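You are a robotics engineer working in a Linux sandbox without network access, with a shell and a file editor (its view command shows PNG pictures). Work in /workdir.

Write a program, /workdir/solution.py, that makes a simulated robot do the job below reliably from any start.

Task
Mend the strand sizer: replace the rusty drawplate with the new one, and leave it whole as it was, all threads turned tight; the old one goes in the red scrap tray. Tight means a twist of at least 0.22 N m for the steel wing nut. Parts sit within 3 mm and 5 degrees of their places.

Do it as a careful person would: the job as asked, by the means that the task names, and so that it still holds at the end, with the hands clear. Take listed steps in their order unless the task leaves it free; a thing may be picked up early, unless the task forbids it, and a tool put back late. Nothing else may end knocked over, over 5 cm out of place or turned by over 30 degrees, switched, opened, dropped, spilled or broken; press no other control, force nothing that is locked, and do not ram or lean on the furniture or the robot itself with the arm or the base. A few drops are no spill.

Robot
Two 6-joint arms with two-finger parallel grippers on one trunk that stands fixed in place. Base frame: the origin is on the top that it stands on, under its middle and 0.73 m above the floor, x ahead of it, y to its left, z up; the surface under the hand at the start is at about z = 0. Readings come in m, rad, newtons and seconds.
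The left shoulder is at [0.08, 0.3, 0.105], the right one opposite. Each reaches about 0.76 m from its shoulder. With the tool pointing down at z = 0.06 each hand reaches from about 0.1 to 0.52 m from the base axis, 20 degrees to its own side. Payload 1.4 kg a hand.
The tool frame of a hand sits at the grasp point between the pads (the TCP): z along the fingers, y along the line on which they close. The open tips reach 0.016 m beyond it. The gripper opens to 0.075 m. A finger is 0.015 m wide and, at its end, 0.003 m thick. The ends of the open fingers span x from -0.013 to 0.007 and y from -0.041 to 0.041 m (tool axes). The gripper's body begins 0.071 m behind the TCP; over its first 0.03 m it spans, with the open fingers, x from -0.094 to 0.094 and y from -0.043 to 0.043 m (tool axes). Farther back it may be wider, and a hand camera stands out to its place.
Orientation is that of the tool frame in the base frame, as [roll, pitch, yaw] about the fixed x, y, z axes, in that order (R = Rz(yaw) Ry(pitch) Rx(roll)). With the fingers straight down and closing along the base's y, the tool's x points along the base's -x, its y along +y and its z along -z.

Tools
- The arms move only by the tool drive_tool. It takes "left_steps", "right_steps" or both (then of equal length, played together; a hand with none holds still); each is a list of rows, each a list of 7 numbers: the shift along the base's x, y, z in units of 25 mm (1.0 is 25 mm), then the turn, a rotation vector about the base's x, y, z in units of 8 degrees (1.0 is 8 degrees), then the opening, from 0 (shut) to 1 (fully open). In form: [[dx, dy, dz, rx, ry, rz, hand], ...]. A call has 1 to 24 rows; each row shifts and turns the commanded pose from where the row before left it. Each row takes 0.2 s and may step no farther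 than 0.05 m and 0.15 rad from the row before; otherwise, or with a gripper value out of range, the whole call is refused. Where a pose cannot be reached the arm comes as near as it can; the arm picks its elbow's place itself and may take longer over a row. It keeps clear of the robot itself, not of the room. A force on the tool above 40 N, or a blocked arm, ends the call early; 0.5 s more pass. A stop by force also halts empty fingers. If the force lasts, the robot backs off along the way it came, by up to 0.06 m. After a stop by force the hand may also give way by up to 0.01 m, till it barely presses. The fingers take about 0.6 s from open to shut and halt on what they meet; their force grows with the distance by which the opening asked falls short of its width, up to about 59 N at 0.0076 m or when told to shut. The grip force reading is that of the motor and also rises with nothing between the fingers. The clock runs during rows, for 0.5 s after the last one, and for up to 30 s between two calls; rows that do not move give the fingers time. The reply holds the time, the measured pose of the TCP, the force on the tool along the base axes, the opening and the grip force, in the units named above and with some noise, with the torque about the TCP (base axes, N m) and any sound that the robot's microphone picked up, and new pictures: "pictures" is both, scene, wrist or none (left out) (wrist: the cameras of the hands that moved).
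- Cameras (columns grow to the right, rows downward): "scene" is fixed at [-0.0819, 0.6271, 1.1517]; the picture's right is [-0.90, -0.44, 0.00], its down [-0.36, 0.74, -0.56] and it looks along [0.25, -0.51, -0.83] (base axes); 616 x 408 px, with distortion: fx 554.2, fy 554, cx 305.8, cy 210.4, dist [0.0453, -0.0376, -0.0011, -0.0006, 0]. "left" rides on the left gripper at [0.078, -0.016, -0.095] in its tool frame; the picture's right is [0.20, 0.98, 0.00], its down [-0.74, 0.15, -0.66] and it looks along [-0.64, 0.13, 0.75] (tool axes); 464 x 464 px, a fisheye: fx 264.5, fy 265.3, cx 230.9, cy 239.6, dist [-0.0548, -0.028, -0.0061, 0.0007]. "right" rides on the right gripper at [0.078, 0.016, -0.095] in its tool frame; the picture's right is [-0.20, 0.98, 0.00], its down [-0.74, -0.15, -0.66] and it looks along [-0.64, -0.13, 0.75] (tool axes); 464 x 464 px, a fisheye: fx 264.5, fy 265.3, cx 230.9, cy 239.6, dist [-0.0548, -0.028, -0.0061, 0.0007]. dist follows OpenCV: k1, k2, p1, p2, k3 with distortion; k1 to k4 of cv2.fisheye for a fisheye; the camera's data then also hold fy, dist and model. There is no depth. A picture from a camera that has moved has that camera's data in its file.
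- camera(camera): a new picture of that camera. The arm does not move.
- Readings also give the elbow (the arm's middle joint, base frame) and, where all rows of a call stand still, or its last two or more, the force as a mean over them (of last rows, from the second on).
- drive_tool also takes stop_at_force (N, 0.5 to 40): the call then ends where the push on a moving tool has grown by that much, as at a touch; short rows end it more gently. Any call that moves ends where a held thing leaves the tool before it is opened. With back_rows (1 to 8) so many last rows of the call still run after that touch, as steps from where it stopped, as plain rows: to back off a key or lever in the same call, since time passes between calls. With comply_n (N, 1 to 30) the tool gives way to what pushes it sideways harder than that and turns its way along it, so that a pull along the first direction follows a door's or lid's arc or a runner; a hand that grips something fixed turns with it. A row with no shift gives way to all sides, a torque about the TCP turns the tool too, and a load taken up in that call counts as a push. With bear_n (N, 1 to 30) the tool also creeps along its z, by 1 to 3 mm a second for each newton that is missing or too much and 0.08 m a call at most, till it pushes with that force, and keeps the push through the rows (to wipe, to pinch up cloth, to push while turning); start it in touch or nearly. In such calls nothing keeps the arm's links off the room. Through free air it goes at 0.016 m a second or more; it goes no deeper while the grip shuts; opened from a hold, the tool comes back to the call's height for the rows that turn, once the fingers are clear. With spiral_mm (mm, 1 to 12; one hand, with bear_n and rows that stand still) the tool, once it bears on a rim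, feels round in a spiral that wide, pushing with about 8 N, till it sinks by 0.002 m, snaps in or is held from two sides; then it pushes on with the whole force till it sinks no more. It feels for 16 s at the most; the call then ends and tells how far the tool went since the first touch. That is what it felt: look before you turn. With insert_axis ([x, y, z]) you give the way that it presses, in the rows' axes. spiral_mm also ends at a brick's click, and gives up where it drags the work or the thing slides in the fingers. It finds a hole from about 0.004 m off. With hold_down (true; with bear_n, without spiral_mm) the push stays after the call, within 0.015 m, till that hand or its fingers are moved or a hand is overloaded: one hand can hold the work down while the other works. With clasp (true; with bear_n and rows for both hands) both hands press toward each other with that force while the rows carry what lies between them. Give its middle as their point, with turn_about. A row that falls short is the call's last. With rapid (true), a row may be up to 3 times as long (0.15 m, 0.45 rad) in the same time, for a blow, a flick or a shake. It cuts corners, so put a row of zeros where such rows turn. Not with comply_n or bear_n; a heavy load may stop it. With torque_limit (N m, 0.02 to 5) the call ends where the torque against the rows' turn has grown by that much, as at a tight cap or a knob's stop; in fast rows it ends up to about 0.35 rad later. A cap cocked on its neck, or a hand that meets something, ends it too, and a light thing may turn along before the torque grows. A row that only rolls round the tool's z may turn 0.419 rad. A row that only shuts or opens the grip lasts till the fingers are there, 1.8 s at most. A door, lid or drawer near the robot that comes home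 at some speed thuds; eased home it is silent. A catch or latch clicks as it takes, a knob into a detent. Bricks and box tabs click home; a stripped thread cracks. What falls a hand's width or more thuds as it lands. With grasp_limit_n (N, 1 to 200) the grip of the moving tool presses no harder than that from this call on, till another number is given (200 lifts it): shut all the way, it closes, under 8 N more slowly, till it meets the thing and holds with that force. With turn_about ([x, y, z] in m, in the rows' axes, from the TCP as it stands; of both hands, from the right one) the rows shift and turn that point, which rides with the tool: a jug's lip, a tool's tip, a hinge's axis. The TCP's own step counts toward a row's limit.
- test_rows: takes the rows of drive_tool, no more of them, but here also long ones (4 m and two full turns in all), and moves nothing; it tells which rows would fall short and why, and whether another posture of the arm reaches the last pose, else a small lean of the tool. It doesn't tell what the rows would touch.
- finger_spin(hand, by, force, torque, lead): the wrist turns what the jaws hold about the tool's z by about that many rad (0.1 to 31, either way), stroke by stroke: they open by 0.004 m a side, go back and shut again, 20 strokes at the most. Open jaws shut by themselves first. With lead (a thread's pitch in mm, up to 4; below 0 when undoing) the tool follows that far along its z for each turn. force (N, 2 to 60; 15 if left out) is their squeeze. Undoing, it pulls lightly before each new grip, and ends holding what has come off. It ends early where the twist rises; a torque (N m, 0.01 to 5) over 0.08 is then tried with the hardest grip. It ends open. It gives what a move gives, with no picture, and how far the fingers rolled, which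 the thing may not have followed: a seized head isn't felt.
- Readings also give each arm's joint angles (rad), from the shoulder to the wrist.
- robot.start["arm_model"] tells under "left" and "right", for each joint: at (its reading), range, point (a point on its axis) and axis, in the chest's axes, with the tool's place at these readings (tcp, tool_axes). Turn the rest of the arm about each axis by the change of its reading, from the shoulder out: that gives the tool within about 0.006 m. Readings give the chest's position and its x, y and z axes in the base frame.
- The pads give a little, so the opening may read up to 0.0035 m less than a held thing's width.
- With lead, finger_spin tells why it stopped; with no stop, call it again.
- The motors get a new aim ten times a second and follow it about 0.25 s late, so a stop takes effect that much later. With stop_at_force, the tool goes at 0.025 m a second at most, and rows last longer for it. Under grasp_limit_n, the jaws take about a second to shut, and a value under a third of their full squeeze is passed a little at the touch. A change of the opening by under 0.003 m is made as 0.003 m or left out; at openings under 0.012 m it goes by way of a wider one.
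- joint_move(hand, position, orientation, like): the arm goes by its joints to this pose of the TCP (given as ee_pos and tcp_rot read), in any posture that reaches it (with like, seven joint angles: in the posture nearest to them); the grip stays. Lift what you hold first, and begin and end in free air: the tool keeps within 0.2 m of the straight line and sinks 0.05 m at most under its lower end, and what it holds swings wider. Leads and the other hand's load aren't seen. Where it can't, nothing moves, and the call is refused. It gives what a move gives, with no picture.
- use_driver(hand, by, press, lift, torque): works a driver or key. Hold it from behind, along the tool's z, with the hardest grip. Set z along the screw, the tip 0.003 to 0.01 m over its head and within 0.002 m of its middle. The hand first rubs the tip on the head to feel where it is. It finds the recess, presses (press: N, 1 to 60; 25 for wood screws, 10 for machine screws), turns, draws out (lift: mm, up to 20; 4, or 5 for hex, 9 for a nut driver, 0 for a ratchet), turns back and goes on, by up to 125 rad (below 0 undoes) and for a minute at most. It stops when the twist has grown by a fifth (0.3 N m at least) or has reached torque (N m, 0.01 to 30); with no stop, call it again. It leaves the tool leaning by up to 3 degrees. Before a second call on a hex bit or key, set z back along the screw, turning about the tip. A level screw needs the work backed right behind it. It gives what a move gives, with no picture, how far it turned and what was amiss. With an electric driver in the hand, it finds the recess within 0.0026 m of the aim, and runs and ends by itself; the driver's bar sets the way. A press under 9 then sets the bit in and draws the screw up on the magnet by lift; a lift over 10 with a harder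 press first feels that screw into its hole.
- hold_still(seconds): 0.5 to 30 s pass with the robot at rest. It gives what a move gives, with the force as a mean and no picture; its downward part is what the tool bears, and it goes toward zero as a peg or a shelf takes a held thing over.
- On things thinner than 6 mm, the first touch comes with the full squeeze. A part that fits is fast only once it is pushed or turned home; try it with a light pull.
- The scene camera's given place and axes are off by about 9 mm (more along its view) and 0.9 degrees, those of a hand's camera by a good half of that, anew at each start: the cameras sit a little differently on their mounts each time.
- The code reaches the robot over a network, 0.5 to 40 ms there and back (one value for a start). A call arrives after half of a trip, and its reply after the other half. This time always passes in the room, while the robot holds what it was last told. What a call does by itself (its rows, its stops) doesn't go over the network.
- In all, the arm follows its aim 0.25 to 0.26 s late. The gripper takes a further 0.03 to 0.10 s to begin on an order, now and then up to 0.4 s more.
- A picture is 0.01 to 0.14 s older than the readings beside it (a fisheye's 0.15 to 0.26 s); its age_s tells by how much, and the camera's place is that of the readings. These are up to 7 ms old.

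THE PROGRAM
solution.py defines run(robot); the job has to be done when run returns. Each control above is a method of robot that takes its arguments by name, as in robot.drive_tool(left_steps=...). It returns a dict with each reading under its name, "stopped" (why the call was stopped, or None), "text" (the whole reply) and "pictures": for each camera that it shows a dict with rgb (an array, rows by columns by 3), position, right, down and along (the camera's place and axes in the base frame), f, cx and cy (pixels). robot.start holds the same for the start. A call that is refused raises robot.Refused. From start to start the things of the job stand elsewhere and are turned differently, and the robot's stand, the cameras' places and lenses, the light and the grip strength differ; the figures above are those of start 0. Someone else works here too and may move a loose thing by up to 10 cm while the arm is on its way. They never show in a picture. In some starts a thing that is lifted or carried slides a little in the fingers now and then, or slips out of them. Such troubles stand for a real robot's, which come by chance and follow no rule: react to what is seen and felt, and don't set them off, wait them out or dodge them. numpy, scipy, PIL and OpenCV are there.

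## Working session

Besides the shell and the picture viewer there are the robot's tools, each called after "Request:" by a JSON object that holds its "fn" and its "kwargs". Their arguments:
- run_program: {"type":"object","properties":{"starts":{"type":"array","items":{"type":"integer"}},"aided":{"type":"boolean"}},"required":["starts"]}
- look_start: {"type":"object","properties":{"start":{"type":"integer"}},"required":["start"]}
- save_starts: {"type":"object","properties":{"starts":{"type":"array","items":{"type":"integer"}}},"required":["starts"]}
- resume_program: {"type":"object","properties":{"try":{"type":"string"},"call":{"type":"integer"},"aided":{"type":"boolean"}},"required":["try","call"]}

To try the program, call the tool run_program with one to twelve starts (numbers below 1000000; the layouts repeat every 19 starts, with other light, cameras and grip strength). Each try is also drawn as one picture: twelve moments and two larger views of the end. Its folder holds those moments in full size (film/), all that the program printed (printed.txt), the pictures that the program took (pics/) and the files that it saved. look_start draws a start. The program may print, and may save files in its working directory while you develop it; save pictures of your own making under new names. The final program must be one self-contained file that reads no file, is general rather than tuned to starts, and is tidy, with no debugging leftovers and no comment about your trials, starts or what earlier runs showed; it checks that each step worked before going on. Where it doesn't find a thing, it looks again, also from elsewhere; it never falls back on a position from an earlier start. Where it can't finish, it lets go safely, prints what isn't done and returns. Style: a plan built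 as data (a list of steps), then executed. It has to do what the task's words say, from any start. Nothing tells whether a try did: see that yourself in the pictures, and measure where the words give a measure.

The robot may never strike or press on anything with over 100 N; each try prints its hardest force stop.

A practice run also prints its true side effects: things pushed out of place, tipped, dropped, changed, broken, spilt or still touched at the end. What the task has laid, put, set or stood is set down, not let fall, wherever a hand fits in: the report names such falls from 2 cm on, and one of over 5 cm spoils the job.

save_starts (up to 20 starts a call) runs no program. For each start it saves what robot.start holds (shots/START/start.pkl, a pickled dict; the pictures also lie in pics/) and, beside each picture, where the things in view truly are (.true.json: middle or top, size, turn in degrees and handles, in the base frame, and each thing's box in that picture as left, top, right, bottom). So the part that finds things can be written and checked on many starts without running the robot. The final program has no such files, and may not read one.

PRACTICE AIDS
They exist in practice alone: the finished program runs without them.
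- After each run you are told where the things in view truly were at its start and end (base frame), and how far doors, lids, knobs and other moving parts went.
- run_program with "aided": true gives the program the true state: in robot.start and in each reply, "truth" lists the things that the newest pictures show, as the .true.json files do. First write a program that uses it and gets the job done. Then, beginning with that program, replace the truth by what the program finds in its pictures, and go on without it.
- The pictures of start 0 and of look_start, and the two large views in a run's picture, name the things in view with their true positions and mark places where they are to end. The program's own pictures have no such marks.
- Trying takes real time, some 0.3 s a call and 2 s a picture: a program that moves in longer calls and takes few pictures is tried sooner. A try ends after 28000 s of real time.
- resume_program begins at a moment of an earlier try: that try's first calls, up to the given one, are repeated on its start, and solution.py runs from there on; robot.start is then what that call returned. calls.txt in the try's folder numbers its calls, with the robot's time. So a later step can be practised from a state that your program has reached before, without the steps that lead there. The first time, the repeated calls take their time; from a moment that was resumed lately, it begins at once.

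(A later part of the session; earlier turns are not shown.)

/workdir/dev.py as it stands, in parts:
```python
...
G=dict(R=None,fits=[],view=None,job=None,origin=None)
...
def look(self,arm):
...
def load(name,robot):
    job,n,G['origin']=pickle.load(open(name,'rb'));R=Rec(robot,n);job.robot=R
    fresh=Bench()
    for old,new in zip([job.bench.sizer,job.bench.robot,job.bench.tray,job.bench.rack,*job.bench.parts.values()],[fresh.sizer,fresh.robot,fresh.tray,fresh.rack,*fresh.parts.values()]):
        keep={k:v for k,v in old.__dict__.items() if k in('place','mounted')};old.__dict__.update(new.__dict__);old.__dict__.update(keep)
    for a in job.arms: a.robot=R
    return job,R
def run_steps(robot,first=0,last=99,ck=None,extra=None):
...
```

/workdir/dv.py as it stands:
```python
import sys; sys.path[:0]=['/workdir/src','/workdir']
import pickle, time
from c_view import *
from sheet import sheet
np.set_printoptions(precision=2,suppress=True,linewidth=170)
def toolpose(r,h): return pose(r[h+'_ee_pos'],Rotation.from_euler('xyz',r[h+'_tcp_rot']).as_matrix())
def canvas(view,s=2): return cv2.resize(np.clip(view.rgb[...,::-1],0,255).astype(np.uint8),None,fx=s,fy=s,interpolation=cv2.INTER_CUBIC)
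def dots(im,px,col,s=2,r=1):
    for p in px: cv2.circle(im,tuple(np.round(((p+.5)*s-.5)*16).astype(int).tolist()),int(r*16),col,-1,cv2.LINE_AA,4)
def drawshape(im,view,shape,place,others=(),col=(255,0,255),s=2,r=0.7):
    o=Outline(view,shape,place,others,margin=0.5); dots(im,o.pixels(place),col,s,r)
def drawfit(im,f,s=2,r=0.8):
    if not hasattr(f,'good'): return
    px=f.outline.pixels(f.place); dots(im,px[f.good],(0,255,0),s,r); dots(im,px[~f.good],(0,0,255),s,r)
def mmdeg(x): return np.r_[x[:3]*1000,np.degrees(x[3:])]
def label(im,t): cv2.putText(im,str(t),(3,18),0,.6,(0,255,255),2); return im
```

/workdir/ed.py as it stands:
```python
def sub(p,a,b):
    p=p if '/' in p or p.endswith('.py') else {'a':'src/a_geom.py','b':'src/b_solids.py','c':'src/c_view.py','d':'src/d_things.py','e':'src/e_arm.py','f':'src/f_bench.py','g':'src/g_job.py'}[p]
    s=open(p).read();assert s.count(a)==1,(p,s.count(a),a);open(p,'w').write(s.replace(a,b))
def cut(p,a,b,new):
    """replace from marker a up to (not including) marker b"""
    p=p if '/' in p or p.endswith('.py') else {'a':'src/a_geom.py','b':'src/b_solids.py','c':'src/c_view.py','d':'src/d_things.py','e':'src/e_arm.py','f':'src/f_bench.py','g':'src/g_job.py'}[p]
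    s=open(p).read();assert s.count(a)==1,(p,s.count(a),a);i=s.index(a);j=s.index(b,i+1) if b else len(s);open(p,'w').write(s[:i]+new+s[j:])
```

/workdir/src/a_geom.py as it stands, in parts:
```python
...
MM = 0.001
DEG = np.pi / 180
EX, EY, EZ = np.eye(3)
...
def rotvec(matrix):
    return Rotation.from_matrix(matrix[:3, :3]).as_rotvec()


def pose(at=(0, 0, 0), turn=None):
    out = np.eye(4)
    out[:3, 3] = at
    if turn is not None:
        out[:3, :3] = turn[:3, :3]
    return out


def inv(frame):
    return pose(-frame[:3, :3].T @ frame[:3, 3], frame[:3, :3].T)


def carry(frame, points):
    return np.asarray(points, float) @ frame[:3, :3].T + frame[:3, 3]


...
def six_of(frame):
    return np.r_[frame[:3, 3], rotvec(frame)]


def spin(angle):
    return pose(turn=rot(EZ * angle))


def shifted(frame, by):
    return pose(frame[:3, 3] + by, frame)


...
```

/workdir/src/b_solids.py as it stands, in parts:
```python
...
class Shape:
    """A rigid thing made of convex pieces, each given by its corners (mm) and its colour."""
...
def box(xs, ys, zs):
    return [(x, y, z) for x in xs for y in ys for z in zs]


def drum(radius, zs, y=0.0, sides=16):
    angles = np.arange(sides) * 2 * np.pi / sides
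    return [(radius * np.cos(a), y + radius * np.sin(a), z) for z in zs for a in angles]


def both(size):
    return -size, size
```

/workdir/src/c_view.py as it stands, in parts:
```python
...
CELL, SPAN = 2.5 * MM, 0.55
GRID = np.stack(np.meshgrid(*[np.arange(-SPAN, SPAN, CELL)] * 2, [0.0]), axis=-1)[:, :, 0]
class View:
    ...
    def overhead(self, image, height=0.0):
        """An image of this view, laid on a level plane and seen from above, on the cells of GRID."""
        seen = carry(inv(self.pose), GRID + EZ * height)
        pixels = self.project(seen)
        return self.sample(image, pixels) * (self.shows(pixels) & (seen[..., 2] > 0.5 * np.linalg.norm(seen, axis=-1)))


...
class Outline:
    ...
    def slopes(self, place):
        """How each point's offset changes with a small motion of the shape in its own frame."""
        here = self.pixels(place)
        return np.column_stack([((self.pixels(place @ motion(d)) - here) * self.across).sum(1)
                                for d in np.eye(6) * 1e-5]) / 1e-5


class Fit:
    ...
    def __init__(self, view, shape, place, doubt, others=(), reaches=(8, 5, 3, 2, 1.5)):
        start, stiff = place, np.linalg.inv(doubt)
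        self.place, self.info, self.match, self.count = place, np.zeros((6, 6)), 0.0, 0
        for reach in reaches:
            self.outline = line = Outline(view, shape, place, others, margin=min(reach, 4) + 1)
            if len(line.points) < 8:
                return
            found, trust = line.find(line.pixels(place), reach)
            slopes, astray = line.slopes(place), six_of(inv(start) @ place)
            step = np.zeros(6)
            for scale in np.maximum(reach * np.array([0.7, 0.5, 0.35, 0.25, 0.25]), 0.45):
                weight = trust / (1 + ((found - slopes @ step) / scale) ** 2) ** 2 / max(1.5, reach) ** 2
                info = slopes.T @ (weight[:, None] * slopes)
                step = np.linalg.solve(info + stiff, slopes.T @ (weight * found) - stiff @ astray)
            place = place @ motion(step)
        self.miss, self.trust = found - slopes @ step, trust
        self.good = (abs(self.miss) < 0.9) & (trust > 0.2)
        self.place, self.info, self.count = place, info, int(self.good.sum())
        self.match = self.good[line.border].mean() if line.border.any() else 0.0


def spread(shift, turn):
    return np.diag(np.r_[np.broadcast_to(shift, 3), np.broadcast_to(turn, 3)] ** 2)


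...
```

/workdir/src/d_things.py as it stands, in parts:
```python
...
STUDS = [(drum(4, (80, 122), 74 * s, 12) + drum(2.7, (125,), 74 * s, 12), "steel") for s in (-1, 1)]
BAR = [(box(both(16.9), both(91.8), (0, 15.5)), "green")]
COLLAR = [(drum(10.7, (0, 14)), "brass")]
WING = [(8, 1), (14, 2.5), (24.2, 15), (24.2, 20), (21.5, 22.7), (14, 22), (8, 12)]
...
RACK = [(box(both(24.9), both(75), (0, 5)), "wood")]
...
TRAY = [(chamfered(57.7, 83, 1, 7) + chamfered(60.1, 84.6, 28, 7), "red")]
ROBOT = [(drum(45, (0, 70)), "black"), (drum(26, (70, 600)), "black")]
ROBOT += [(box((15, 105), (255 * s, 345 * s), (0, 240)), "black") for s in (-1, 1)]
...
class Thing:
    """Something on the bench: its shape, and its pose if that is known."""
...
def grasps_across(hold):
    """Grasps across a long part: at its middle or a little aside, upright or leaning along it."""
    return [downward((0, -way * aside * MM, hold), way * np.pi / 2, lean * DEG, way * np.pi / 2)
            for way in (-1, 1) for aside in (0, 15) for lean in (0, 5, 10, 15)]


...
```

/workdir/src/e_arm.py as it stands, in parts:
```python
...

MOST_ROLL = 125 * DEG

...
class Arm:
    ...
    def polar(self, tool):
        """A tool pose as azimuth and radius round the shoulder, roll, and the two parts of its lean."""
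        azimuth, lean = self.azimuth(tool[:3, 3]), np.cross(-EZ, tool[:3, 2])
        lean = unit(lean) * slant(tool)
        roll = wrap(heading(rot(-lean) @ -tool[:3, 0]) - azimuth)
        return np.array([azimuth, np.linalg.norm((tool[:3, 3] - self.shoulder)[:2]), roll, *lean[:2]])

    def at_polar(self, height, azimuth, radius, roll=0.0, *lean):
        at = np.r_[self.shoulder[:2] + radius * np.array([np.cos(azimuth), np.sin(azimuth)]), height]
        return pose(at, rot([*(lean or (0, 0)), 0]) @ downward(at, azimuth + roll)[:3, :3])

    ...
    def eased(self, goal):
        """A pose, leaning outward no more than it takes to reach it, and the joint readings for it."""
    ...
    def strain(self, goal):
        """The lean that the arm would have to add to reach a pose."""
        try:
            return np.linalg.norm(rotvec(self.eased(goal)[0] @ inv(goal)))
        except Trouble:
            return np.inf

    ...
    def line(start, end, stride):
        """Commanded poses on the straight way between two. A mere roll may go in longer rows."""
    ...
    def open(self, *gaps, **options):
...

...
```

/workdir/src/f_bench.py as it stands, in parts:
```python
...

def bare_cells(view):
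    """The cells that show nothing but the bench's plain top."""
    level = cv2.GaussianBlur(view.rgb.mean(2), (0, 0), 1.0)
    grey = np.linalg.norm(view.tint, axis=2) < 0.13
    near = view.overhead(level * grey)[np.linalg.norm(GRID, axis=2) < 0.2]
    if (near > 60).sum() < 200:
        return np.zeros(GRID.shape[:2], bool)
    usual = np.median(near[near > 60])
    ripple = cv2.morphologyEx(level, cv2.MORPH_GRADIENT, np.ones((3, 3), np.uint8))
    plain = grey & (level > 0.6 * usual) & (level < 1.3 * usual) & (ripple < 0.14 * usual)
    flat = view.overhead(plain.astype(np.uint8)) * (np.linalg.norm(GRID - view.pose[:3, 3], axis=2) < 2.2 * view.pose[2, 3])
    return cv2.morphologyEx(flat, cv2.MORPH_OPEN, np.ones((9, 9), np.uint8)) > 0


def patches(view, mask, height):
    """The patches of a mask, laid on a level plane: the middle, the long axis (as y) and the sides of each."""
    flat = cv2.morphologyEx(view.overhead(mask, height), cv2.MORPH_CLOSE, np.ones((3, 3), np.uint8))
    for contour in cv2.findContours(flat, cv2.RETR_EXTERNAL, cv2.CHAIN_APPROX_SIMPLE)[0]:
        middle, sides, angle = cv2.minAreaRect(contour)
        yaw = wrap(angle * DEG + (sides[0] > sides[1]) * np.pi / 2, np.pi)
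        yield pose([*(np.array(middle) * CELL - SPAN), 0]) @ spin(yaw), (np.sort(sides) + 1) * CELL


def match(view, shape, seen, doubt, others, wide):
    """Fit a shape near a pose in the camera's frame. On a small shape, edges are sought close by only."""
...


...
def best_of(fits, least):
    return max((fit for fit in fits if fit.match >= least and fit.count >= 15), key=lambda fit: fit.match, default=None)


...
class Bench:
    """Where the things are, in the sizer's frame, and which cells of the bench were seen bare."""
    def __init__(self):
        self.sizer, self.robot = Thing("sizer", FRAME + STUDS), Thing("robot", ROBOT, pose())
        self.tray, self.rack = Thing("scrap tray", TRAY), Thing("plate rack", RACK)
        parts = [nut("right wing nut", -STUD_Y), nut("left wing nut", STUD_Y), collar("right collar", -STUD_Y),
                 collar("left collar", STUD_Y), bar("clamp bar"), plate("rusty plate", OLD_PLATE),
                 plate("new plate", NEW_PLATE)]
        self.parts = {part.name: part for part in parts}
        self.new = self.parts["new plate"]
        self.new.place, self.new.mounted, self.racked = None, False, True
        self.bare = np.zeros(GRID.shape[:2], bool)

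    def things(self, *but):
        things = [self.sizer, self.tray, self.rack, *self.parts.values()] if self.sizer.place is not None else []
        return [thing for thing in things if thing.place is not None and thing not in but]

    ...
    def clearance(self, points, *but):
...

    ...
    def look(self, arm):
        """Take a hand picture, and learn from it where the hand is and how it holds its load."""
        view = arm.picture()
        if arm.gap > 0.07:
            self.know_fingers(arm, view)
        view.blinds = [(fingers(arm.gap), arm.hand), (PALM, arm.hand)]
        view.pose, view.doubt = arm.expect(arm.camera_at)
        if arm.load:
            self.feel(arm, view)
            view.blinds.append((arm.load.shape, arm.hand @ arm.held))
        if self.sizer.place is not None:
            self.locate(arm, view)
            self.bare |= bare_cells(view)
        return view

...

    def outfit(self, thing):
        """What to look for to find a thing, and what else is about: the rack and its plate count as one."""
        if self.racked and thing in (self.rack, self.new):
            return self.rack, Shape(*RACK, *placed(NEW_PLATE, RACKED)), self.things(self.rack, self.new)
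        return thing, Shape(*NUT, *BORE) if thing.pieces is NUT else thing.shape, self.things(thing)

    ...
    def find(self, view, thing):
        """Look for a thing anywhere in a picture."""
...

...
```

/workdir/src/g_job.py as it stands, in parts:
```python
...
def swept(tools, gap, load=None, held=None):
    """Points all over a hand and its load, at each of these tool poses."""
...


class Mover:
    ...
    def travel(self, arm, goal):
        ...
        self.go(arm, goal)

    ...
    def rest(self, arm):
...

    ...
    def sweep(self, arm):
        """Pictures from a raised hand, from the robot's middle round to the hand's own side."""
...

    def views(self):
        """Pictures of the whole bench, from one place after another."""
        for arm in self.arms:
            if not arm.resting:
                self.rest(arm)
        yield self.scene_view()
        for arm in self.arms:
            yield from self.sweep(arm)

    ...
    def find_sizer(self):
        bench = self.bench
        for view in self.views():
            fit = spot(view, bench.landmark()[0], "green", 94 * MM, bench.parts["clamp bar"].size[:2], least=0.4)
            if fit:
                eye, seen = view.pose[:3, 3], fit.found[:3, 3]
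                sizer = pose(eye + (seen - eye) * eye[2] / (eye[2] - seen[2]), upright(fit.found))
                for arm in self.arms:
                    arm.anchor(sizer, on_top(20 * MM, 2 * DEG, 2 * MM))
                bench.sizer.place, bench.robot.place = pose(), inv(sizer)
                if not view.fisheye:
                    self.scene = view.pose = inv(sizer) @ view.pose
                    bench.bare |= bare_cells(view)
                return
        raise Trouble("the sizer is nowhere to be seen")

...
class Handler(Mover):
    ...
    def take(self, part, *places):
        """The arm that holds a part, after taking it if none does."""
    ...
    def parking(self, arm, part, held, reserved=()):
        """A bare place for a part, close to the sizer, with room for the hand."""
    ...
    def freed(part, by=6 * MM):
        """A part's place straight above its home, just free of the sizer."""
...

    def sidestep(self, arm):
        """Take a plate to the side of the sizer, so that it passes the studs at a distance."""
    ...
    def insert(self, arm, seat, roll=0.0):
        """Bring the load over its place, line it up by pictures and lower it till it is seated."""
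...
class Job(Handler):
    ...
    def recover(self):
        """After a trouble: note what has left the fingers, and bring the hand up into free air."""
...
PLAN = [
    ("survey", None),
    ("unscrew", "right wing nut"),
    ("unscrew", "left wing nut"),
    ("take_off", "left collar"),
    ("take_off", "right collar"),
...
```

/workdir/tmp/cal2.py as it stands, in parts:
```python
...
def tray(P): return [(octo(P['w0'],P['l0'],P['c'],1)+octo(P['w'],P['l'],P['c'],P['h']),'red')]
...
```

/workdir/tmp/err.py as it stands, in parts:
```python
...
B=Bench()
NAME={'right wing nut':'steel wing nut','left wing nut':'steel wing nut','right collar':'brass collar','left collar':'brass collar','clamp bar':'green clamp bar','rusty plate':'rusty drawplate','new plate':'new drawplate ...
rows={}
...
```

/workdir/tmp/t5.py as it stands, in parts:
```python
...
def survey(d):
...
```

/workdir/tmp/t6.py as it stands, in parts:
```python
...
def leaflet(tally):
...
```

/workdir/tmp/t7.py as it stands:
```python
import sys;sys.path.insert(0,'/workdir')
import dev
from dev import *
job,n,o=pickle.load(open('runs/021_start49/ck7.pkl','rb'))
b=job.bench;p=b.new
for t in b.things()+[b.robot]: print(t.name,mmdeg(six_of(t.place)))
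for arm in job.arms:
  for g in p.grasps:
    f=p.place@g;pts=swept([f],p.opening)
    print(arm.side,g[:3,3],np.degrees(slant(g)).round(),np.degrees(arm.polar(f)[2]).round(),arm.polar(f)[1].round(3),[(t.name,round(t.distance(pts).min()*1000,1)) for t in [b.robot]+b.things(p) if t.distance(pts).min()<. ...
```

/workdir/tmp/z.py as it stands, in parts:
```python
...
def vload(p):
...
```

```bash
cd /workdir && cp -r src tmp/src_021 && python3 - <<'E'
from ed import *
sub('e','MOST_ROLL = 125 * DEG','MOST_ROLL = 150 * DEG')
sub('e','''        """The lean that the arm would have to add to reach a pose."""
        try:
            return np.linalg.norm(rotvec(self.eased(goal)[0] @ inv(goal)))
''','''        """The lean that the arm would have to add to reach a pose, and more if the wrist is rolled near its end."""
        try:
            leaning, angles = self.eased(goal)
            return np.linalg.norm(rotvec(leaning @ inv(goal))) + 0.3 * max(0, abs(angles[5]) + 0.15 - self.chain.range[5, 1])
''')
sub('d','''ROBOT = [(drum(45''','''LEAFLET = [(box(both(96.5 * (1 - z / 270)), both(210), (z, z + 30)), "grey") for z in range(0, 270, 30)]
ROBOT = [(drum(45''')
sub('d','for lean in (0, 5, 10, 15)]','for lean in (-10, -5, 0, 5, 10, 15)]')
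cut('f','def bare_cells(view):','def patches(','''def plain_cells(view):
    """The cells that show nothing but the bench's plain top, and those that show the brighter paper of the leaflet."""
    level, tinted = cv2.GaussianBlur(view.rgb.mean(2), (0, 0), 1.0), np.linalg.norm(view.tint, axis=2)
    near = view.overhead(level * (tinted < 0.13))[np.linalg.norm(GRID, axis=2) < 0.2]
    if (near > 60).sum() < 200:
        return np.zeros((2, *GRID.shape[:2]), bool)
    level /= np.median(near[near > 60])
    ripple = cv2.morphologyEx(level, cv2.MORPH_GRADIENT, np.ones((3, 3), np.uint8))
    masks = (tinted < 0.13) & (level > 0.6) & (level < 1.3) & (ripple < 0.14), (tinted < 0.25) & (level > 1.2)
    close = np.linalg.norm(GRID - view.pose[:3, 3], axis=2) < 2.2 * view.pose[2, 3]
    bare, paper = (view.overhead(mask.astype(np.uint8)) * close for mask in masks)
    return cv2.morphologyEx(bare, cv2.MORPH_OPEN, np.ones((9, 9), np.uint8)) > 0, paper > 0


''')
sub('f','''Thing("plate rack", RACK)
''','''Thing("plate rack", RACK)
        self.leaflet = Thing("leaflet", LEAFLET)
''')
sub('f','[self.sizer, self.tray, self.rack, *self','[self.sizer, self.tray, self.rack, self.leaflet, *self')
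sub('f','self.bare |= bare_cells(view)','self.bare |= plain_cells(view)[0]')
sub('g','bench.bare |= bare_cells(view)','bench.bare |= plain_cells(view)[0]')
sub('f','''    def outfit(self, thing):''','''    def find_leaflet(self, views):
        """Find the foot of the standing leaflet: a strip of paper with bare bench before it and at its ends."""
        tally = sum(paper * 1.0 - bare for bare, paper in map(plain_cells, views)).clip(-1, 1).astype(np.float32)
        best, (depth, width, _) = 1.2, self.leaflet.size / 2
        reach = np.arange(-104, 105) * CELL
        for yaw in np.arange(0, 360, 3) * DEG:
            x, y, _ = np.moveaxis(carry(spin(-yaw), np.stack(np.meshgrid(reach, reach, [0]), -1)[:, :, 0]), -1, 0)
            foot = (abs(y) < width) & (abs(x - 0.02) < 0.02)
            rim = (abs(y) < width + 0.03) & (abs(x - 0.005) < 0.035) & ~foot
            score = cv2.filter2D(tally, -1, foot / foot.sum() - rim / rim.sum(), borderType=cv2.BORDER_CONSTANT)
            if score.max() > best:
                best = score.max()
                self.leaflet.place = pose(GRID.reshape(-1, 3)[score.argmax()]) @ spin(yaw) @ pose(EX * depth)

    def outfit(self, thing):''')
sub('g','''        for arm in self.arms:
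            for view in self.sweep(arm):
                bench.find(view, bench.rack if arm.side == "right" else bench.tray)
''','''        views = []
        for arm in self.arms:
            for view in self.sweep(arm):
                bench.find(view, bench.rack if arm.side == "right" else bench.tray)
                views.append(view)
        bench.find_leaflet(views)
''')
sub('c','''        self.match = self.good[line.border].mean() if line.border.any() else 0.0
''','''        self.match = self.good[line.border].mean() if line.border.any() else 0.0
        pull = slopes[line.border, :3] ** 2
        self.firm = (self.good[line.border] @ pull / (pull.sum(0) + 1e-3 * pull.sum() + 1e-9)).min()
''')
sub('c','self.place, self.info, self.match, self.count = place, np.zeros((6, 6)), 0.0, 0','self.place, self.info, self.match, self.firm, self.count = place, np.zeros((6, 6)), 0.0, 0.0, 0')
sub('dev.py','''    for old,new in zip([job.bench.sizer,''','''    if not hasattr(job.bench,'leaflet'): job.bench.leaflet=fresh.leaflet
    for old,new in zip([job.bench.sizer,''')
E
python3 - <<'E'
import re
s=open('/workdir/tmp/t7.py').read().replace("b=job.bench;","b=job.bench;b.leaflet=Bench().leaflet;b.new.grasps=Bench().new.grasps;")
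open('/workdir/tmp/t7.py','w').write(s)
E
python3 tmp/t7.py | grep -v ^left | tail -12
cat > tmp/t8.py <<'E'
# refit loose parts / held parts from saved views, compare with truth
from z import *
import glob,d_things
NAME={'nut':'steel wing nut','lar':'brass collar','bar':'green clamp bar'}
H={'nut':.012,'lar':.007,'bar':.008}
kind=sys.argv[1]
def variants():
    if kind=='lar':
        return {f'r{r} h{h}':Shape((drum(r,(0,h)),'brass')) for r,h in((10.7,14),(10.85,14),(11,14),(10.85,14.3))}
    if kind=='bar':
        return {f'w{w} h{h}':Shape((box(both(w),both(91.8),(0,h)),'green')) for w,h in((16.9,15.5),(17,16),(17.1,16))}
V=variants();E={}
for f in sorted(glob.glob('runs/021_start*/views/*.pkl')):
    d=pickle.load(open(f,'rb'))
    if not d['truth']: continue
    todo=[]
    if d['load'] and d['load'].endswith(kind): todo.append(('held',d['pose']@d['hand']@d['held']))
    for n,P in d['places'].items():
        if n.endswith(kind) and P[2,3]<.01 and np.linalg.norm((d['pose']@d['hand']-P)[:3,3])<.06: todo.append(('bench',P))
    if not todo: continue
    v=vload(f)
    for k,P in todo:
        T=[np.array(t['centre'])-d['origin'] for t in d['truth'] if t['name']==NAME[kind]]
        T=[t for t in T if np.linalg.norm(t-carry(P,[0,0,H[kind]]))<.007]
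        if not T: continue
        for vn,sh in V.items():
            fit=match(v,sh,inv(v.pose)@P,spread(2*MM,.5*DEG),v.blinds,False)
            if fit.match>.6: E.setdefault((k,vn),[]).append(np.r_[(carry(v.pose@fit.place,[0,0,H[kind]])-T[0])*1000,fit.match,fit.firm])
for k,e in sorted(E.items()): e=np.array(e);print(k,len(e),'median',np.median(e,0),'sd',e.std(0),'firm min',np.sort(e[:,4])[:4])
E
python3 tmp/t8.py lar; python3 tmp/t8.py bar
```

```text
right [0.   0.   0.05] 10.0 131.0 0.145 [] 0.0 0.0 0.0
right [0.   0.   0.05] 5.0 131.0 0.145 [] 0.0 0.0 0.0
right [0.   0.   0.05] 0.0 131.0 0.145 [] 0.003284743714136473 0.0 0.0
right [0.   0.   0.05] 5.0 131.0 0.145 [] 0.034761416210103625 0.0 0.0
right [0.   0.   0.05] 10.0 131.0 0.145 [] 0.49466962872912285 0.0 0.0
right [0.   0.   0.05] 15.0 131.0 0.145 [] inf 0.0 0.0
right [ 0.   -0.01  0.05] 10.0 135.0 0.155 [] 0.0 0.0 0.0
right [ 0.   -0.01  0.05] 5.0 135.0 0.155 [] 0.005145294026027658 0.0 0.0
right [ 0.   -0.01  0.05] 0.0 135.0 0.155 [] 0.034875395428927855 0.0 0.0
right [ 0.   -0.01  0.05] 5.0 135.0 0.155 [] 0.34602505720914345 0.0 0.0
right [ 0.   -0.01  0.05] 10.0 135.0 0.155 [] inf 0.0 0.0
right [ 0.   -0.01  0.05] 15.0 135.0 0.155 [] inf 0.0 0.0
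('bench', 'r10.7 h14') 56 median [-0.81  0.07  2.21  0.89  0.83] sd [0.78 1.22 1.03 0.06 0.08] firm min [0.6  0.63 0.65 0.69]
('bench', 'r10.85 h14') 58 median [-0.58 -0.11  1.61  0.88  0.81] sd [0.75 0.96 1.07 0.05 0.08] firm min [0.65 0.67 0.67 0.68]
('bench', 'r10.85 h14.3') 58 median [-0.57 -0.18  1.29  0.88  0.82] sd [0.76 0.93 1.09 0.05 0.07] firm min [0.65 0.66 0.67 0.68]
('bench', 'r11 h14') 58 median [-0.45 -0.26  0.95  0.86  0.78] sd [0.75 0.78 1.08 0.06 0.09] firm min [0.45 0.64 0.65 0.66]
('held', 'r10.7 h14') 94 median [-0.58 -0.31  1.63  0.92  0.84] sd [0.9  1.12 1.05 0.07 0.09] firm min [0.56 0.59 0.61 0.62]
('held', 'r10.85 h14') 94 median [-0.28 -0.11  1.09  0.91  0.84] sd [0.85 0.89 0.99 0.06 0.09] firm min [0.62 0.64 0.66 0.67]
('held', 'r10.85 h14.3') 94 median [-0.21 -0.07  0.7   0.92  0.85] sd [0.86 0.85 0.98 0.04 0.08] firm min [0.64 0.65 0.71 0.71]
('held', 'r11 h14') 94 median [-0.12  0.03  0.58  0.92  0.84] sd [0.84 0.78 1.   0.05 0.09] firm min [0.58 0.65 0.68 0.69]
('bench', 'w16.9 h15.5') 29 median [-1.03  0.16  1.4   0.91  0.85] sd [0.84 0.42 1.01 0.07 0.1 ] firm min [0.54 0.68 0.69 0.7 ]
('bench', 'w17 h16') 29 median [-1.    0.1   0.61  0.91  0.84] sd [0.82 0.44 1.03 0.07 0.11] firm min [0.48 0.64 0.68 0.69]
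('bench', 'w17.1 h16') 29 median [-0.98  0.03  0.07  0.91  0.84] sd [0.81 0.45 1.04 0.07 0.11] firm min [0.5  0.65 0.67 0.67]
('held', 'w16.9 h15.5') 51 median [-0.18 -0.11  0.84  0.97  0.94] sd [0.82 0.53 0.79 0.05 0.08] firm min [0.52 0.74 0.77 0.78]
('held', 'w17 h16') 51 median [-0.11 -0.17 -0.1   0.98  0.96] sd [0.83 0.5  0.79 0.04 0.09] firm min [0.5  0.76 0.77 0.78]
('held', 'w17.1 h16') 51 median [-0.03 -0.19 -0.65  0.99  0.96] sd [0.83 0.48 0.79 0.04 0.09] firm min [0.52 0.77 0.78 0.78]
```

```bash
cd /workdir && python3 - <<'E'
from ed import *
sub('d','box(both(16.9), both(91.8), (0, 15.5))','box(both(17), both(91.9), (0, 16))')
sub('d','drum(10.7, (0, 14))','drum(11, (0, 14.2))')
sub('f','''    return max((fit for fit in fits if fit.match >= least and fit.count >= 15), key=lambda fit: fit.match, default=None)''',
'''    good = (fit for fit in fits if fit.match >= least and fit.firm >= least / 2 and fit.count >= 15)
    return max(good, key=lambda fit: fit.match, default=None)''')
E
cat > drops.py <<'E'
"""dev: let parts go in mid air, and photograph how they lie"""
import dev
from dev import *
NAME={'nut':'steel wing nut','lar':'brass collar','bar':'green clamp bar'}
def tname(p): return {'rusty plate':'rusty drawplate','new plate':'new drawplate'}.get(p.name) or NAME[p.name[-3:]]
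class Gone(Exception): pass
def let_go(job,arm,goal,rng,low=.25):
    """travel toward goal, opening the fingers on the way"""
    part=arm.load;old=arm.drive;late=rng.random()<low
    def drive(aims,grips=None,**k):
        across=np.linalg.norm((aims[-1]-arm.aim)[:2,3])>.02;down=(aims[-1]-arm.aim)[2,3]<-.02 and not across
        if (across and not late) or down:
            row=int(rng.integers(0,max(1,len(aims)-1)));n=min(len(aims),row+2)
            old(aims[:n],[arm.grip]*row+[(part.width+.012)/.075]*(n-row),**k);raise Gone
        return old(aims,grips,**k)
    arm.drive=drive
    try: job.travel(arm,goal);arm.open(part.width+.012)
    except Gone: pass
    finally: del arm.drive
    print('LET GO',part.name,'at',arm.tool[:3,3]*1000)
def photograph(job,R,arm,part,known):
    arm.load=None;part.place=None;found=[None]
    def note():
        for t in R.truth or []:
            if t['name']==tname(part):
                c=np.array(t['centre'])-G['origin']
                if all(np.linalg.norm(c-k)>.008 for k in known) and not any(p.mounted and np.linalg.norm(c-carry(p.place,[0,0,p.size[2]/2]))<.008 for p in job.bench.parts.values() if tname(p)==tname(part)): found[0]=(c,t)
    ns=[]
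    job.recover()
    for a in job.arms:
        if not a.resting: job.rest(a)
    shot=R.camera(camera='scene')['pictures']['scene'];note()
    pickle.dump(dict(shot=shot,pose=job.scene,truth=R.truth,origin=G['origin'],places={t.name:t.place for t in job.bench.things()},mounted={p.name:p.mounted for p in job.bench.parts.values()}),open(f'views/scene{R.n:04d}.pkl','wb'));sn=R.n
    for v in job.sweep(arm): note();ns.append(v.n)
    if found[0] is not None and found[0][0][2]>-.01:
        c=found[0][0];a=min(job.arms,key=lambda a:a.polar(pose(c))[1])
        for roll in (-60,0,60):
            for h in np.arange(.05,.17,.01):
                if h<c[2]+.04+.03*(not part.round): continue
                tool=a.at_polar(h,*a.polar(pose(c))[:2],roll*DEG)
                tool=shifted(tool,-tool[:3,0]*.02)
                if a.strain(tool)<.2 and job.bench.clearance(swept([tool],a.gap))>.015:
                    job.travel(a,tool);ns.append(job.bench.look(a).n);note();break
        known.append(found[0][0])
    print('DROP',repr(dict(part=part.name,scene=sn,views=ns,truth=found[0] and dict(found[0][1],at=found[0][0].round(4).tolist()))))
def scenario(job,R):
    rng=np.random.default_rng(int(os.getcwd().split('start')[-1]));b=job.bench;known=[]
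    job.survey();print('leaflet',mmdeg(six_of(b.leaflet.place)))
    def park(arm):
        part=arm.load
        let_go(job,arm,shifted(job.parking(arm,part,arm.held)@inv(arm.held),EZ*.02),rng);photograph(job,R,arm,part,known)
    job.park=park
    for step,name in PLAN[1:6]:
        try: getattr(job,step)(b.parts[name])
        except Trouble as e: print('TROUBLE',e);job.recover()
    for name in ('rusty plate','new plate'):
        part=b.parts[name]
        try:
            arm=job.take(part,job.freed(part))
            if name[0]=='r': job.sidestep(arm);goal=shifted(b.tray.place,EZ*.04)@inv(arm.held)
            else: goal=shifted(job.freed(part,.01),EX*-.045)@inv(arm.held)
            let_go(job,arm,goal,rng,0);photograph(job,R,arm,part,known)
        except Trouble as e: print('TROUBLE',e);job.recover()
    del job.park
E
cat > solution.py <<'E'
import sys; sys.path.insert(0,'/workdir')
import dev, drops
def run(robot): dev.run_steps(robot,extra=drops.scenario)
E
python3 -c "import drops"
```

```text
(no output)
```

Request:
{"fn": "run_program", "kwargs": {"starts": [57,58,59,60,61,63,64,65,68,69,70,74], "aided": true}}

```text
start 57: the program ran to its end; ended at 539 s after 314 calls; force stops 0; side effects: sizer old was dropped, not set down; picture: runs/022_start57/film.png
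truly, at the start (base frame, m): new drawplate middle [0.23, -0.29, 0.034], turned -90.0 degrees; green clamp bar middle [0.23, -0.04, 0.088], turned -90.0 degrees; brass collar middle [0.23, 0.034, 0.103], turned -90.0 degrees; brass collar middle [0.23, -0.114, 0.103], turned -90.0 degrees; steel wing nut middle [0.23, 0.034, 0.122], turned -90.0 degrees; steel wing nut middle [0.23, -0.114, 0.122], turned -90.0 degrees; rusty drawplate middle [0.23, -0.04, 0.052], turned -90.0 degrees; sizer scrap top [0.25, 0.22, 0.004], turned -90.0 degrees; red scrap tray middle [0.25, 0.22, 0.015], turned -90.0 degrees; leaflet middle [0.525, -0.066, 0.133], turned -109.0 degrees; narrow key stave middle [0.335, 0.72, 0.073], turned 180.0 degrees
truly, at the end (base frame, m): new drawplate middle [0.197, -0.308, 0.017], turned 85.0 degrees; green clamp bar middle [0.134, -0.035, 0.029], turned -77.0 degrees; brass collar middle [0.129, 0.034, 0.011], turned -98.0 degrees; brass collar middle [0.119, -0.11, 0.007], turned -75.0 degrees; steel wing nut middle [0.297, 0.041, 0.012], turned -38.0 degrees; steel wing nut middle [0.171, -0.162, 0.012], turned 114.0 degrees; rusty drawplate middle [0.18, -0.361, 0.005], turned 100.0 degrees; sizer scrap top [0.25, 0.22, 0.004], turned -90.0 degrees; red scrap tray middle [0.25, 0.22, 0.015], turned -90.0 degrees; leaflet middle [0.525, -0.066, 0.133], turned -109.0 degrees; narrow key stave middle [0.335, 0.72, 0.073], turned 180.0 degrees

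start 58: the program ran to its end; ended at 526 s after 290 calls; force stops 1, the hardest at 44 N; side effects: sizer old is still touched; picture: runs/022_start58/film.png
truly, at the start (base frame, m): new drawplate middle [0.23, -0.29, 0.034], turned -90.0 degrees; green clamp bar middle [0.23, -0.04, 0.088], turned -90.0 degrees; brass collar middle [0.23, 0.034, 0.103], turned -90.0 degrees; brass collar middle [0.23, -0.114, 0.103], turned -90.0 degrees; steel wing nut middle [0.23, 0.034, 0.122], turned -90.0 degrees; steel wing nut middle [0.23, -0.114, 0.122], turned -90.0 degrees; rusty drawplate middle [0.23, -0.04, 0.052], turned -90.0 degrees; sizer scrap top [0.25, 0.22, 0.004], turned -90.0 degrees; red scrap tray middle [0.25, 0.22, 0.015], turned -90.0 degrees; leaflet middle [0.521, -0.058, 0.133], turned -109.0 degrees; narrow key stave middle [0.335, 0.72, 0.073], turned 180.0 degrees
truly, at the end (base frame, m): new drawplate middle [0.232, -0.291, 0.034], turned -90.0 degrees; green clamp bar middle [0.069, -0.039, 0.017], turned -106.0 degrees; brass collar middle [0.364, 0.006, 0.011], turned -134.0 degrees; brass collar middle [0.062, -0.155, 0.007], turned -88.0 degrees; steel wing nut middle [0.323, -0.034, 0.01], turned 110.0 degrees; steel wing nut middle [0.172, -0.104, 0.012], turned -91.0 degrees; rusty drawplate middle [0.232, -0.29, 0.113], turned -90.0 degrees; sizer scrap top [0.25, 0.22, 0.004], turned -90.0 degrees; red scrap tray middle [0.25, 0.22, 0.015], turned -90.0 degrees; leaflet middle [0.521, -0.058, 0.133], turned -109.0 degrees; narrow key stave middle [0.335, 0.72, 0.073], turned 180.0 degrees

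start 59: the program ran to its end; ended at 564 s after 345 calls; force stops 0; side effects: sizer old was dropped, not set down; picture: runs/022_start59/film.png
truly, at the start (base frame, m): new drawplate middle [0.28, -0.19, 0.034], turned -90.0 degrees; green clamp bar middle [0.28, 0.06, 0.088], turned -90.0 degrees; brass collar middle [0.28, 0.134, 0.103], turned -90.0 degrees; brass collar middle [0.28, -0.014, 0.103], turned -90.0 degrees; steel wing nut middle [0.28, 0.134, 0.122], turned -90.0 degrees; steel wing nut middle [0.28, -0.014, 0.122], turned -90.0 degrees; rusty drawplate middle [0.28, 0.06, 0.052], turned -90.0 degrees; sizer scrap top [0.3, 0.32, 0.004], turned -90.0 degrees; red scrap tray middle [0.3, 0.32, 0.015], turned -90.0 degrees; leaflet middle [0.592, -0.07, 0.133], turned -71.0 degrees
truly, at the end (base frame, m): new drawplate middle [0.21, -0.086, 0.004], turned -60.0 degrees; green clamp bar middle [0.159, 0.065, 0.008], turned -99.0 degrees; brass collar middle [0.202, 0.086, 0.007], turned 75.0 degrees; brass collar middle [0.181, -0.011, 0.007], turned -90.0 degrees; steel wing nut middle [0.122, 0.146, 0.012], turned -136.0 degrees; steel wing nut middle [0.236, -0.008, 0.036], turned -71.0 degrees; rusty drawplate middle [0.274, 0.333, 0.005], turned -88.0 degrees; sizer scrap top [0.3, 0.32, 0.004], turned -90.0 degrees; red scrap tray middle [0.3, 0.32, 0.015], turned -90.0 degrees; leaflet middle [0.592, -0.07, 0.133], turned -71.0 degrees

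start 60: the program ran to its end; ended at 547 s after 319 calls; force stops 0; side effects: sizer old was dropped, not set down; picture: runs/022_start60/film.png
truly, at the start (base frame, m): new drawplate middle [0.23, -0.29, 0.034], turned -90.0 degrees; green clamp bar middle [0.23, -0.04, 0.088], turned -90.0 degrees; brass collar middle [0.23, 0.034, 0.103], turned -90.0 degrees; brass collar middle [0.23, -0.114, 0.103], turned -90.0 degrees; steel wing nut middle [0.23, 0.034, 0.122], turned -90.0 degrees; steel wing nut middle [0.23, -0.114, 0.122], turned -90.0 degrees; rusty drawplate middle [0.23, -0.04, 0.052], turned -90.0 degrees; sizer scrap top [0.25, 0.22, 0.004], turned -90.0 degrees; red scrap tray middle [0.25, 0.22, 0.015], turned -90.0 degrees; leaflet middle [0.49, -0.01, 0.133], turned -89.0 degrees; narrow key stave middle [0.335, 0.72, 0.073], turned 180.0 degrees
truly, at the end (base frame, m): new drawplate middle [0.149, -0.046, 0.028], turned 177.0 degrees; green clamp bar middle [0.122, -0.038, 0.018], turned -85.0 degrees; brass collar middle [0.168, 0.027, 0.007], turned -90.0 degrees; brass collar middle [0.167, -0.104, 0.007], turned -90.0 degrees; steel wing nut middle [0.081, -0.042, 0.008], turned -72.0 degrees; steel wing nut middle [0.13, -0.115, 0.009], turned 87.0 degrees; rusty drawplate middle [0.105, 0.104, 0.001], turned 150.0 degrees; sizer scrap top [0.25, 0.22, 0.004], turned -90.0 degrees; red scrap tray middle [0.25, 0.22, 0.015], turned -90.0 degrees; leaflet middle [0.49, -0.01, 0.133], turned -89.0 degrees; narrow key stave middle [0.335, 0.72, 0.073], turned 180.0 degrees

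start 61: the program ran to its end; ended at 526 s after 320 calls; force stops 0; side effects: sizer old was dropped, not set down; picture: runs/022_start61/film.png
truly, at the start (base frame, m): new drawplate middle [0.28, -0.24, 0.034], turned -90.0 degrees; green clamp bar middle [0.28, 0.01, 0.088], turned -90.0 degrees; brass collar middle [0.28, 0.084, 0.103], turned -90.0 degrees; brass collar middle [0.28, -0.064, 0.103], turned -90.0 degrees; steel wing nut middle [0.28, 0.084, 0.122], turned -90.0 degrees; steel wing nut middle [0.28, -0.064, 0.122], turned -90.0 degrees; rusty drawplate middle [0.28, 0.01, 0.052], turned -90.0 degrees; sizer scrap top [0.3, 0.27, 0.004], turned -90.0 degrees; red scrap tray middle [0.3, 0.27, 0.015], turned -90.0 degrees; leaflet middle [0.538, 0.068, 0.133], turned -110.0 degrees
truly, at the end (base frame, m):

start 63: the program ran to its end; ended at 500 s after 271 calls; force stops 1, the hardest at 44 N; side effects: sizer old is still touched; picture: runs/022_start63/film.png
truly, at the start (base frame, m): new drawplate middle [0.23, -0.29, 0.034], turned -90.0 degrees; green clamp bar middle [0.23, -0.04, 0.088], turned -90.0 degrees; brass collar middle [0.23, 0.034, 0.103], turned -90.0 degrees; brass collar middle [0.23, -0.114, 0.103], turned -90.0 degrees; steel wing nut middle [0.23, 0.034, 0.122], turned -90.0 degrees; steel wing nut middle [0.23, -0.114, 0.122], turned -90.0 degrees; rusty drawplate middle [0.23, -0.04, 0.052], turned -90.0 degrees; sizer scrap top [0.25, 0.22, 0.004], turned -90.0 degrees; red scrap tray middle [0.25, 0.22, 0.015], turned -90.0 degrees; leaflet middle [0.502, -0.111, 0.133], turned -74.0 degrees; narrow key stave middle [0.335, 0.72, 0.073], turned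 180.0 degrees
truly, at the end (base frame, m): new drawplate middle [0.232, -0.29, 0.034], turned -90.0 degrees; green clamp bar middle [0.128, -0.04, 0.008], turned -90.0 degrees; brass collar middle [0.129, 0.035, 0.023], turned -91.0 degrees; brass collar middle [0.163, -0.002, 0.01], turned 81.0 degrees; steel wing nut middle [0.121, 0.127, 0.012], turned -127.0 degrees; steel wing nut middle [0.156, -0.106, 0.012], turned -80.0 degrees; rusty drawplate middle [0.23, -0.291, 0.115], turned -91.0 degrees; sizer scrap top [0.25, 0.22, 0.004], turned -90.0 degrees; red scrap tray middle [0.25, 0.22, 0.015], turned -90.0 degrees; leaflet middle [0.502, -0.111, 0.133], turned -74.0 degrees

start 64: the program ran to its end; ended at 453 s after 283 calls; force stops 1, the hardest at 42 N; side effects: sizer old is still touched; picture: runs/022_start64/film.png
truly, at the start (base frame, m): new drawplate middle [0.23, -0.34, 0.034], turned -90.0 degrees; green clamp bar middle [0.23, -0.09, 0.088], turned -90.0 degrees; brass collar middle [0.23, -0.016, 0.103], turned -90.0 degrees; brass collar middle [0.23, -0.164, 0.103], turned -90.0 degrees; steel wing nut middle [0.23, -0.016, 0.122], turned -90.0 degrees; steel wing nut middle [0.23, -0.164, 0.122], turned -90.0 degrees; rusty drawplate middle [0.23, -0.09, 0.052], turned -90.0 degrees; sizer scrap top [0.25, 0.17, 0.004], turned -90.0 degrees; red scrap tray middle [0.25, 0.17, 0.015], turned -90.0 degrees; leaflet middle [0.493, -0.006, 0.133], turned -101.0 degrees; narrow key stave middle [0.335, 0.67, 0.073], turned 180.0 degrees
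truly, at the end (base frame, m): new drawplate middle [0.232, -0.34, 0.034], turned -90.0 degrees; green clamp bar middle [0.105, -0.032, 0.008], turned -134.0 degrees; brass collar middle [0.192, -0.02, 0.031], turned -90.0 degrees; brass collar middle [0.13, -0.129, 0.007], turned -90.0 degrees; steel wing nut middle [0.095, -0.005, 0.012], turned -124.0 degrees; steel wing nut middle [0.165, -0.147, 0.012], turned -85.0 degrees; rusty drawplate middle [0.231, -0.342, 0.113], turned -91.0 degrees; sizer scrap top [0.25, 0.17, 0.004], turned -90.0 degrees; red scrap tray middle [0.25, 0.17, 0.015], turned -90.0 degrees; narrow key stave middle [0.335, 0.67, 0.073], turned 180.0 degrees; leaflet middle [0.493, -0.006, 0.133], turned -101.0 degrees; narrow key stave middle [0.335, 0.765, 0.073], turned 180.0 degrees

start 65: the program ran to its end; ended at 488 s after 288 calls; force stops 2, the hardest at 54 N; side effects: sizer bar is still touched; picture: runs/022_start65/film.png
truly, at the start (base frame, m): new drawplate middle [0.28, -0.29, 0.034], turned -90.0 degrees; green clamp bar middle [0.28, -0.04, 0.088], turned -90.0 degrees; brass collar middle [0.28, 0.034, 0.103], turned -90.0 degrees; brass collar middle [0.28, -0.114, 0.103], turned -90.0 degrees; steel wing nut middle [0.28, 0.034, 0.122], turned -90.0 degrees; steel wing nut middle [0.28, -0.114, 0.122], turned -90.0 degrees; rusty drawplate middle [0.28, -0.04, 0.052], turned -90.0 degrees; sizer scrap top [0.3, 0.22, 0.004], turned -90.0 degrees; red scrap tray middle [0.3, 0.22, 0.015], turned -90.0 degrees; leaflet middle [0.545, -0.004, 0.133], turned -79.0 degrees; narrow key stave middle [0.385, 0.72, 0.073], turned 180.0 degrees
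truly, at the end (base frame, m): new drawplate middle [0.28, -0.29, 0.034], turned -90.0 degrees; green clamp bar middle [0.263, -0.341, 0.18], turned 170.0 degrees; brass collar middle [0.164, 0.011, 0.007], turned -97.0 degrees; brass collar middle [0.11, -0.128, 0.01], turned -78.0 degrees; steel wing nut middle [0.145, -0.011, 0.008], turned 112.0 degrees; steel wing nut middle [0.203, -0.17, 0.01], turned 96.0 degrees; rusty drawplate middle [0.28, -0.04, 0.052], turned -90.0 degrees; sizer scrap top [0.3, 0.22, 0.004], turned -90.0 degrees; red scrap tray middle [0.3, 0.22, 0.015], turned -90.0 degrees; leaflet middle [0.545, -0.004, 0.133], turned -79.0 degrees

start 68: the program ran to its end; ended at 607 s after 337 calls; force stops 0; side effects: sizer old was dropped, not set down; picture: runs/022_start68/film.png
truly, at the start (base frame, m): new drawplate middle [0.18, -0.39, 0.034], turned -90.0 degrees; green clamp bar middle [0.18, -0.14, 0.088], turned -90.0 degrees; brass collar middle [0.18, -0.066, 0.103], turned -90.0 degrees; brass collar middle [0.18, -0.214, 0.103], turned -90.0 degrees; steel wing nut middle [0.18, -0.066, 0.122], turned -90.0 degrees; steel wing nut middle [0.18, -0.214, 0.122], turned -90.0 degrees; rusty drawplate middle [0.18, -0.14, 0.052], turned -90.0 degrees; sizer scrap top [0.2, 0.12, 0.004], turned -90.0 degrees; leaflet middle [0.429, -0.275, 0.133], turned -82.0 degrees; red scrap tray middle [0.2, 0.12, 0.015], turned -90.0 degrees; narrow key stave middle [0.285, 0.62, 0.073], turned 180.0 degrees; narrow key stave middle [0.285, 0.715, 0.073], turned 180.0 degrees
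truly, at the end (base frame, m): new drawplate middle [0.183, -0.319, 0.019], turned -146.0 degrees; green clamp bar middle [0.001, -0.171, 0.008], turned 6.0 degrees; brass collar middle [0.257, -0.037, 0.01], turned -92.0 degrees; brass collar middle [0.276, -0.255, 0.007], turned 103.0 degrees; steel wing nut middle [0.303, -0.025, 0.009], turned -38.0 degrees; steel wing nut middle [0.264, -0.315, 0.008], turned 55.0 degrees; rusty drawplate middle [0.211, 0.146, 0.005], turned 73.0 degrees; sizer scrap top [0.201, 0.127, 0.004], turned -91.0 degrees; leaflet middle [0.429, -0.275, 0.133], turned -82.0 degrees; red scrap tray middle [0.201, 0.127, 0.015], turned -91.0 degrees; narrow key stave middle [0.285, 0.62, 0.073], turned 180.0 degrees; narrow key stave middle [0.285, 0.715, 0.073], turned 180.0 degrees

start 69: the program ran to its end; ended at 521 s after 292 calls; force stops 1, the hardest at 45 N; side effects: sizer old is still touched; picture: runs/022_start69/film.png
truly, at the start (base frame, m): new drawplate middle [0.23, -0.29, 0.034], turned -90.0 degrees; green clamp bar middle [0.23, -0.04, 0.088], turned -90.0 degrees; brass collar middle [0.23, 0.034, 0.103], turned -90.0 degrees; brass collar middle [0.23, -0.114, 0.103], turned -90.0 degrees; steel wing nut middle [0.23, 0.034, 0.122], turned -90.0 degrees; steel wing nut middle [0.23, -0.114, 0.122], turned -90.0 degrees; rusty drawplate middle [0.23, -0.04, 0.052], turned -90.0 degrees; sizer scrap top [0.25, 0.22, 0.004], turned -90.0 degrees; leaflet middle [0.49, -0.154, 0.133], turned -70.0 degrees; red scrap tray middle [0.25, 0.22, 0.015], turned -90.0 degrees; narrow key stave middle [0.335, 0.72, 0.073], turned 180.0 degrees
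truly, at the end (base frame, m): new drawplate middle [0.231, -0.29, 0.034], turned -90.0 degrees; green clamp bar middle [0.147, 0.004, 0.025], turned -78.0 degrees; brass collar middle [0.139, -0.134, 0.007], turned 93.0 degrees; steel wing nut middle [0.128, 0.0, 0.009], turned 142.0 degrees; steel wing nut middle [0.141, -0.108, 0.014], turned -127.0 degrees; rusty drawplate middle [0.23, -0.291, 0.113], turned -91.0 degrees; sizer scrap top [0.25, 0.22, 0.004], turned -90.0 degrees; red scrap tray middle [0.25, 0.22, 0.015], turned -90.0 degrees; leaflet middle [0.49, -0.154, 0.133], turned -70.0 degrees

start 70: the program ran to its end; ended at 495 s after 322 calls; force stops 0; side effects: sizer old was dropped, not set down; picture: runs/022_start70/film.png
truly, at the start (base frame, m): new drawplate middle [0.23, -0.39, 0.034], turned -90.0 degrees; green clamp bar middle [0.23, -0.14, 0.088], turned -90.0 degrees; brass collar middle [0.23, -0.066, 0.103], turned -90.0 degrees; brass collar middle [0.23, -0.214, 0.103], turned -90.0 degrees; steel wing nut middle [0.23, -0.066, 0.122], turned -90.0 degrees; steel wing nut middle [0.23, -0.214, 0.122], turned -90.0 degrees; rusty drawplate middle [0.23, -0.14, 0.052], turned -90.0 degrees; sizer scrap top [0.25, 0.12, 0.004], turned -90.0 degrees; leaflet middle [0.497, -0.22, 0.133], turned -79.0 degrees; red scrap tray middle [0.25, 0.12, 0.015], turned -90.0 degrees; narrow key stave middle [0.335, 0.62, 0.073], turned 180.0 degrees
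truly, at the end (base frame, m): new drawplate middle [0.23, -0.297, 0.025], turned -91.0 degrees; green clamp bar middle [0.094, -0.059, 0.017], turned -84.0 degrees; brass collar middle [0.149, -0.096, 0.007], turned -75.0 degrees; brass collar middle [0.309, -0.206, 0.01], turned -90.0 degrees; steel wing nut middle [0.144, 0.009, 0.009], turned 110.0 degrees; steel wing nut middle [0.364, -0.143, 0.008], turned -27.0 degrees; rusty drawplate middle [0.19, -0.156, 0.052], turned -90.0 degrees; sizer scrap top [0.25, 0.12, 0.004], turned -90.0 degrees; leaflet middle [0.498, -0.22, 0.133], turned -79.0 degrees; red scrap tray middle [0.25, 0.12, 0.015], turned -90.0 degrees; narrow key stave middle [0.335, 0.62, 0.073], turned 180.0 degrees; narrow key stave middle [0.335, 0.715, 0.073], turned 180.0 degrees

start 74: the program ran to its end; ended at 568 s after 354 calls; force stops 0; side effects: sizer old was dropped, not set down; picture: runs/022_start74/film.png
truly, at the start (base frame, m): new drawplate middle [0.28, -0.24, 0.034], turned -90.0 degrees; green clamp bar middle [0.28, 0.01, 0.088], turned -90.0 degrees; brass collar middle [0.28, 0.084, 0.103], turned -90.0 degrees; brass collar middle [0.28, -0.064, 0.103], turned -90.0 degrees; steel wing nut middle [0.28, 0.084, 0.122], turned -90.0 degrees; steel wing nut middle [0.28, -0.064, 0.122], turned -90.0 degrees; rusty drawplate middle [0.28, 0.01, 0.052], turned -90.0 degrees; sizer scrap top [0.3, 0.27, 0.004], turned -90.0 degrees; red scrap tray middle [0.3, 0.27, 0.015], turned -90.0 degrees; leaflet middle [0.566, -0.117, 0.133], turned -109.0 degrees
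truly, at the end (base frame, m): new drawplate middle [0.342, -0.143, 0.005], turned -122.0 degrees; green clamp bar middle [0.17, 0.012, 0.024], turned -91.0 degrees; brass collar middle [0.18, 0.094, 0.025], turned -89.0 degrees; brass collar middle [0.391, -0.144, 0.011], turned 126.0 degrees; steel wing nut middle [0.401, -0.021, 0.009], turned 142.0 degrees; steel wing nut middle [0.174, -0.003, 0.009], turned 3.0 degrees; rusty drawplate middle [0.206, 0.169, 0.001], turned -97.0 degrees; sizer scrap top [0.3, 0.27, 0.004], turned -90.0 degrees; red scrap tray middle [0.3, 0.27, 0.015], turned -90.0 degrees; leaflet middle [0.566, -0.117, 0.133], turned -109.0 degrees
```

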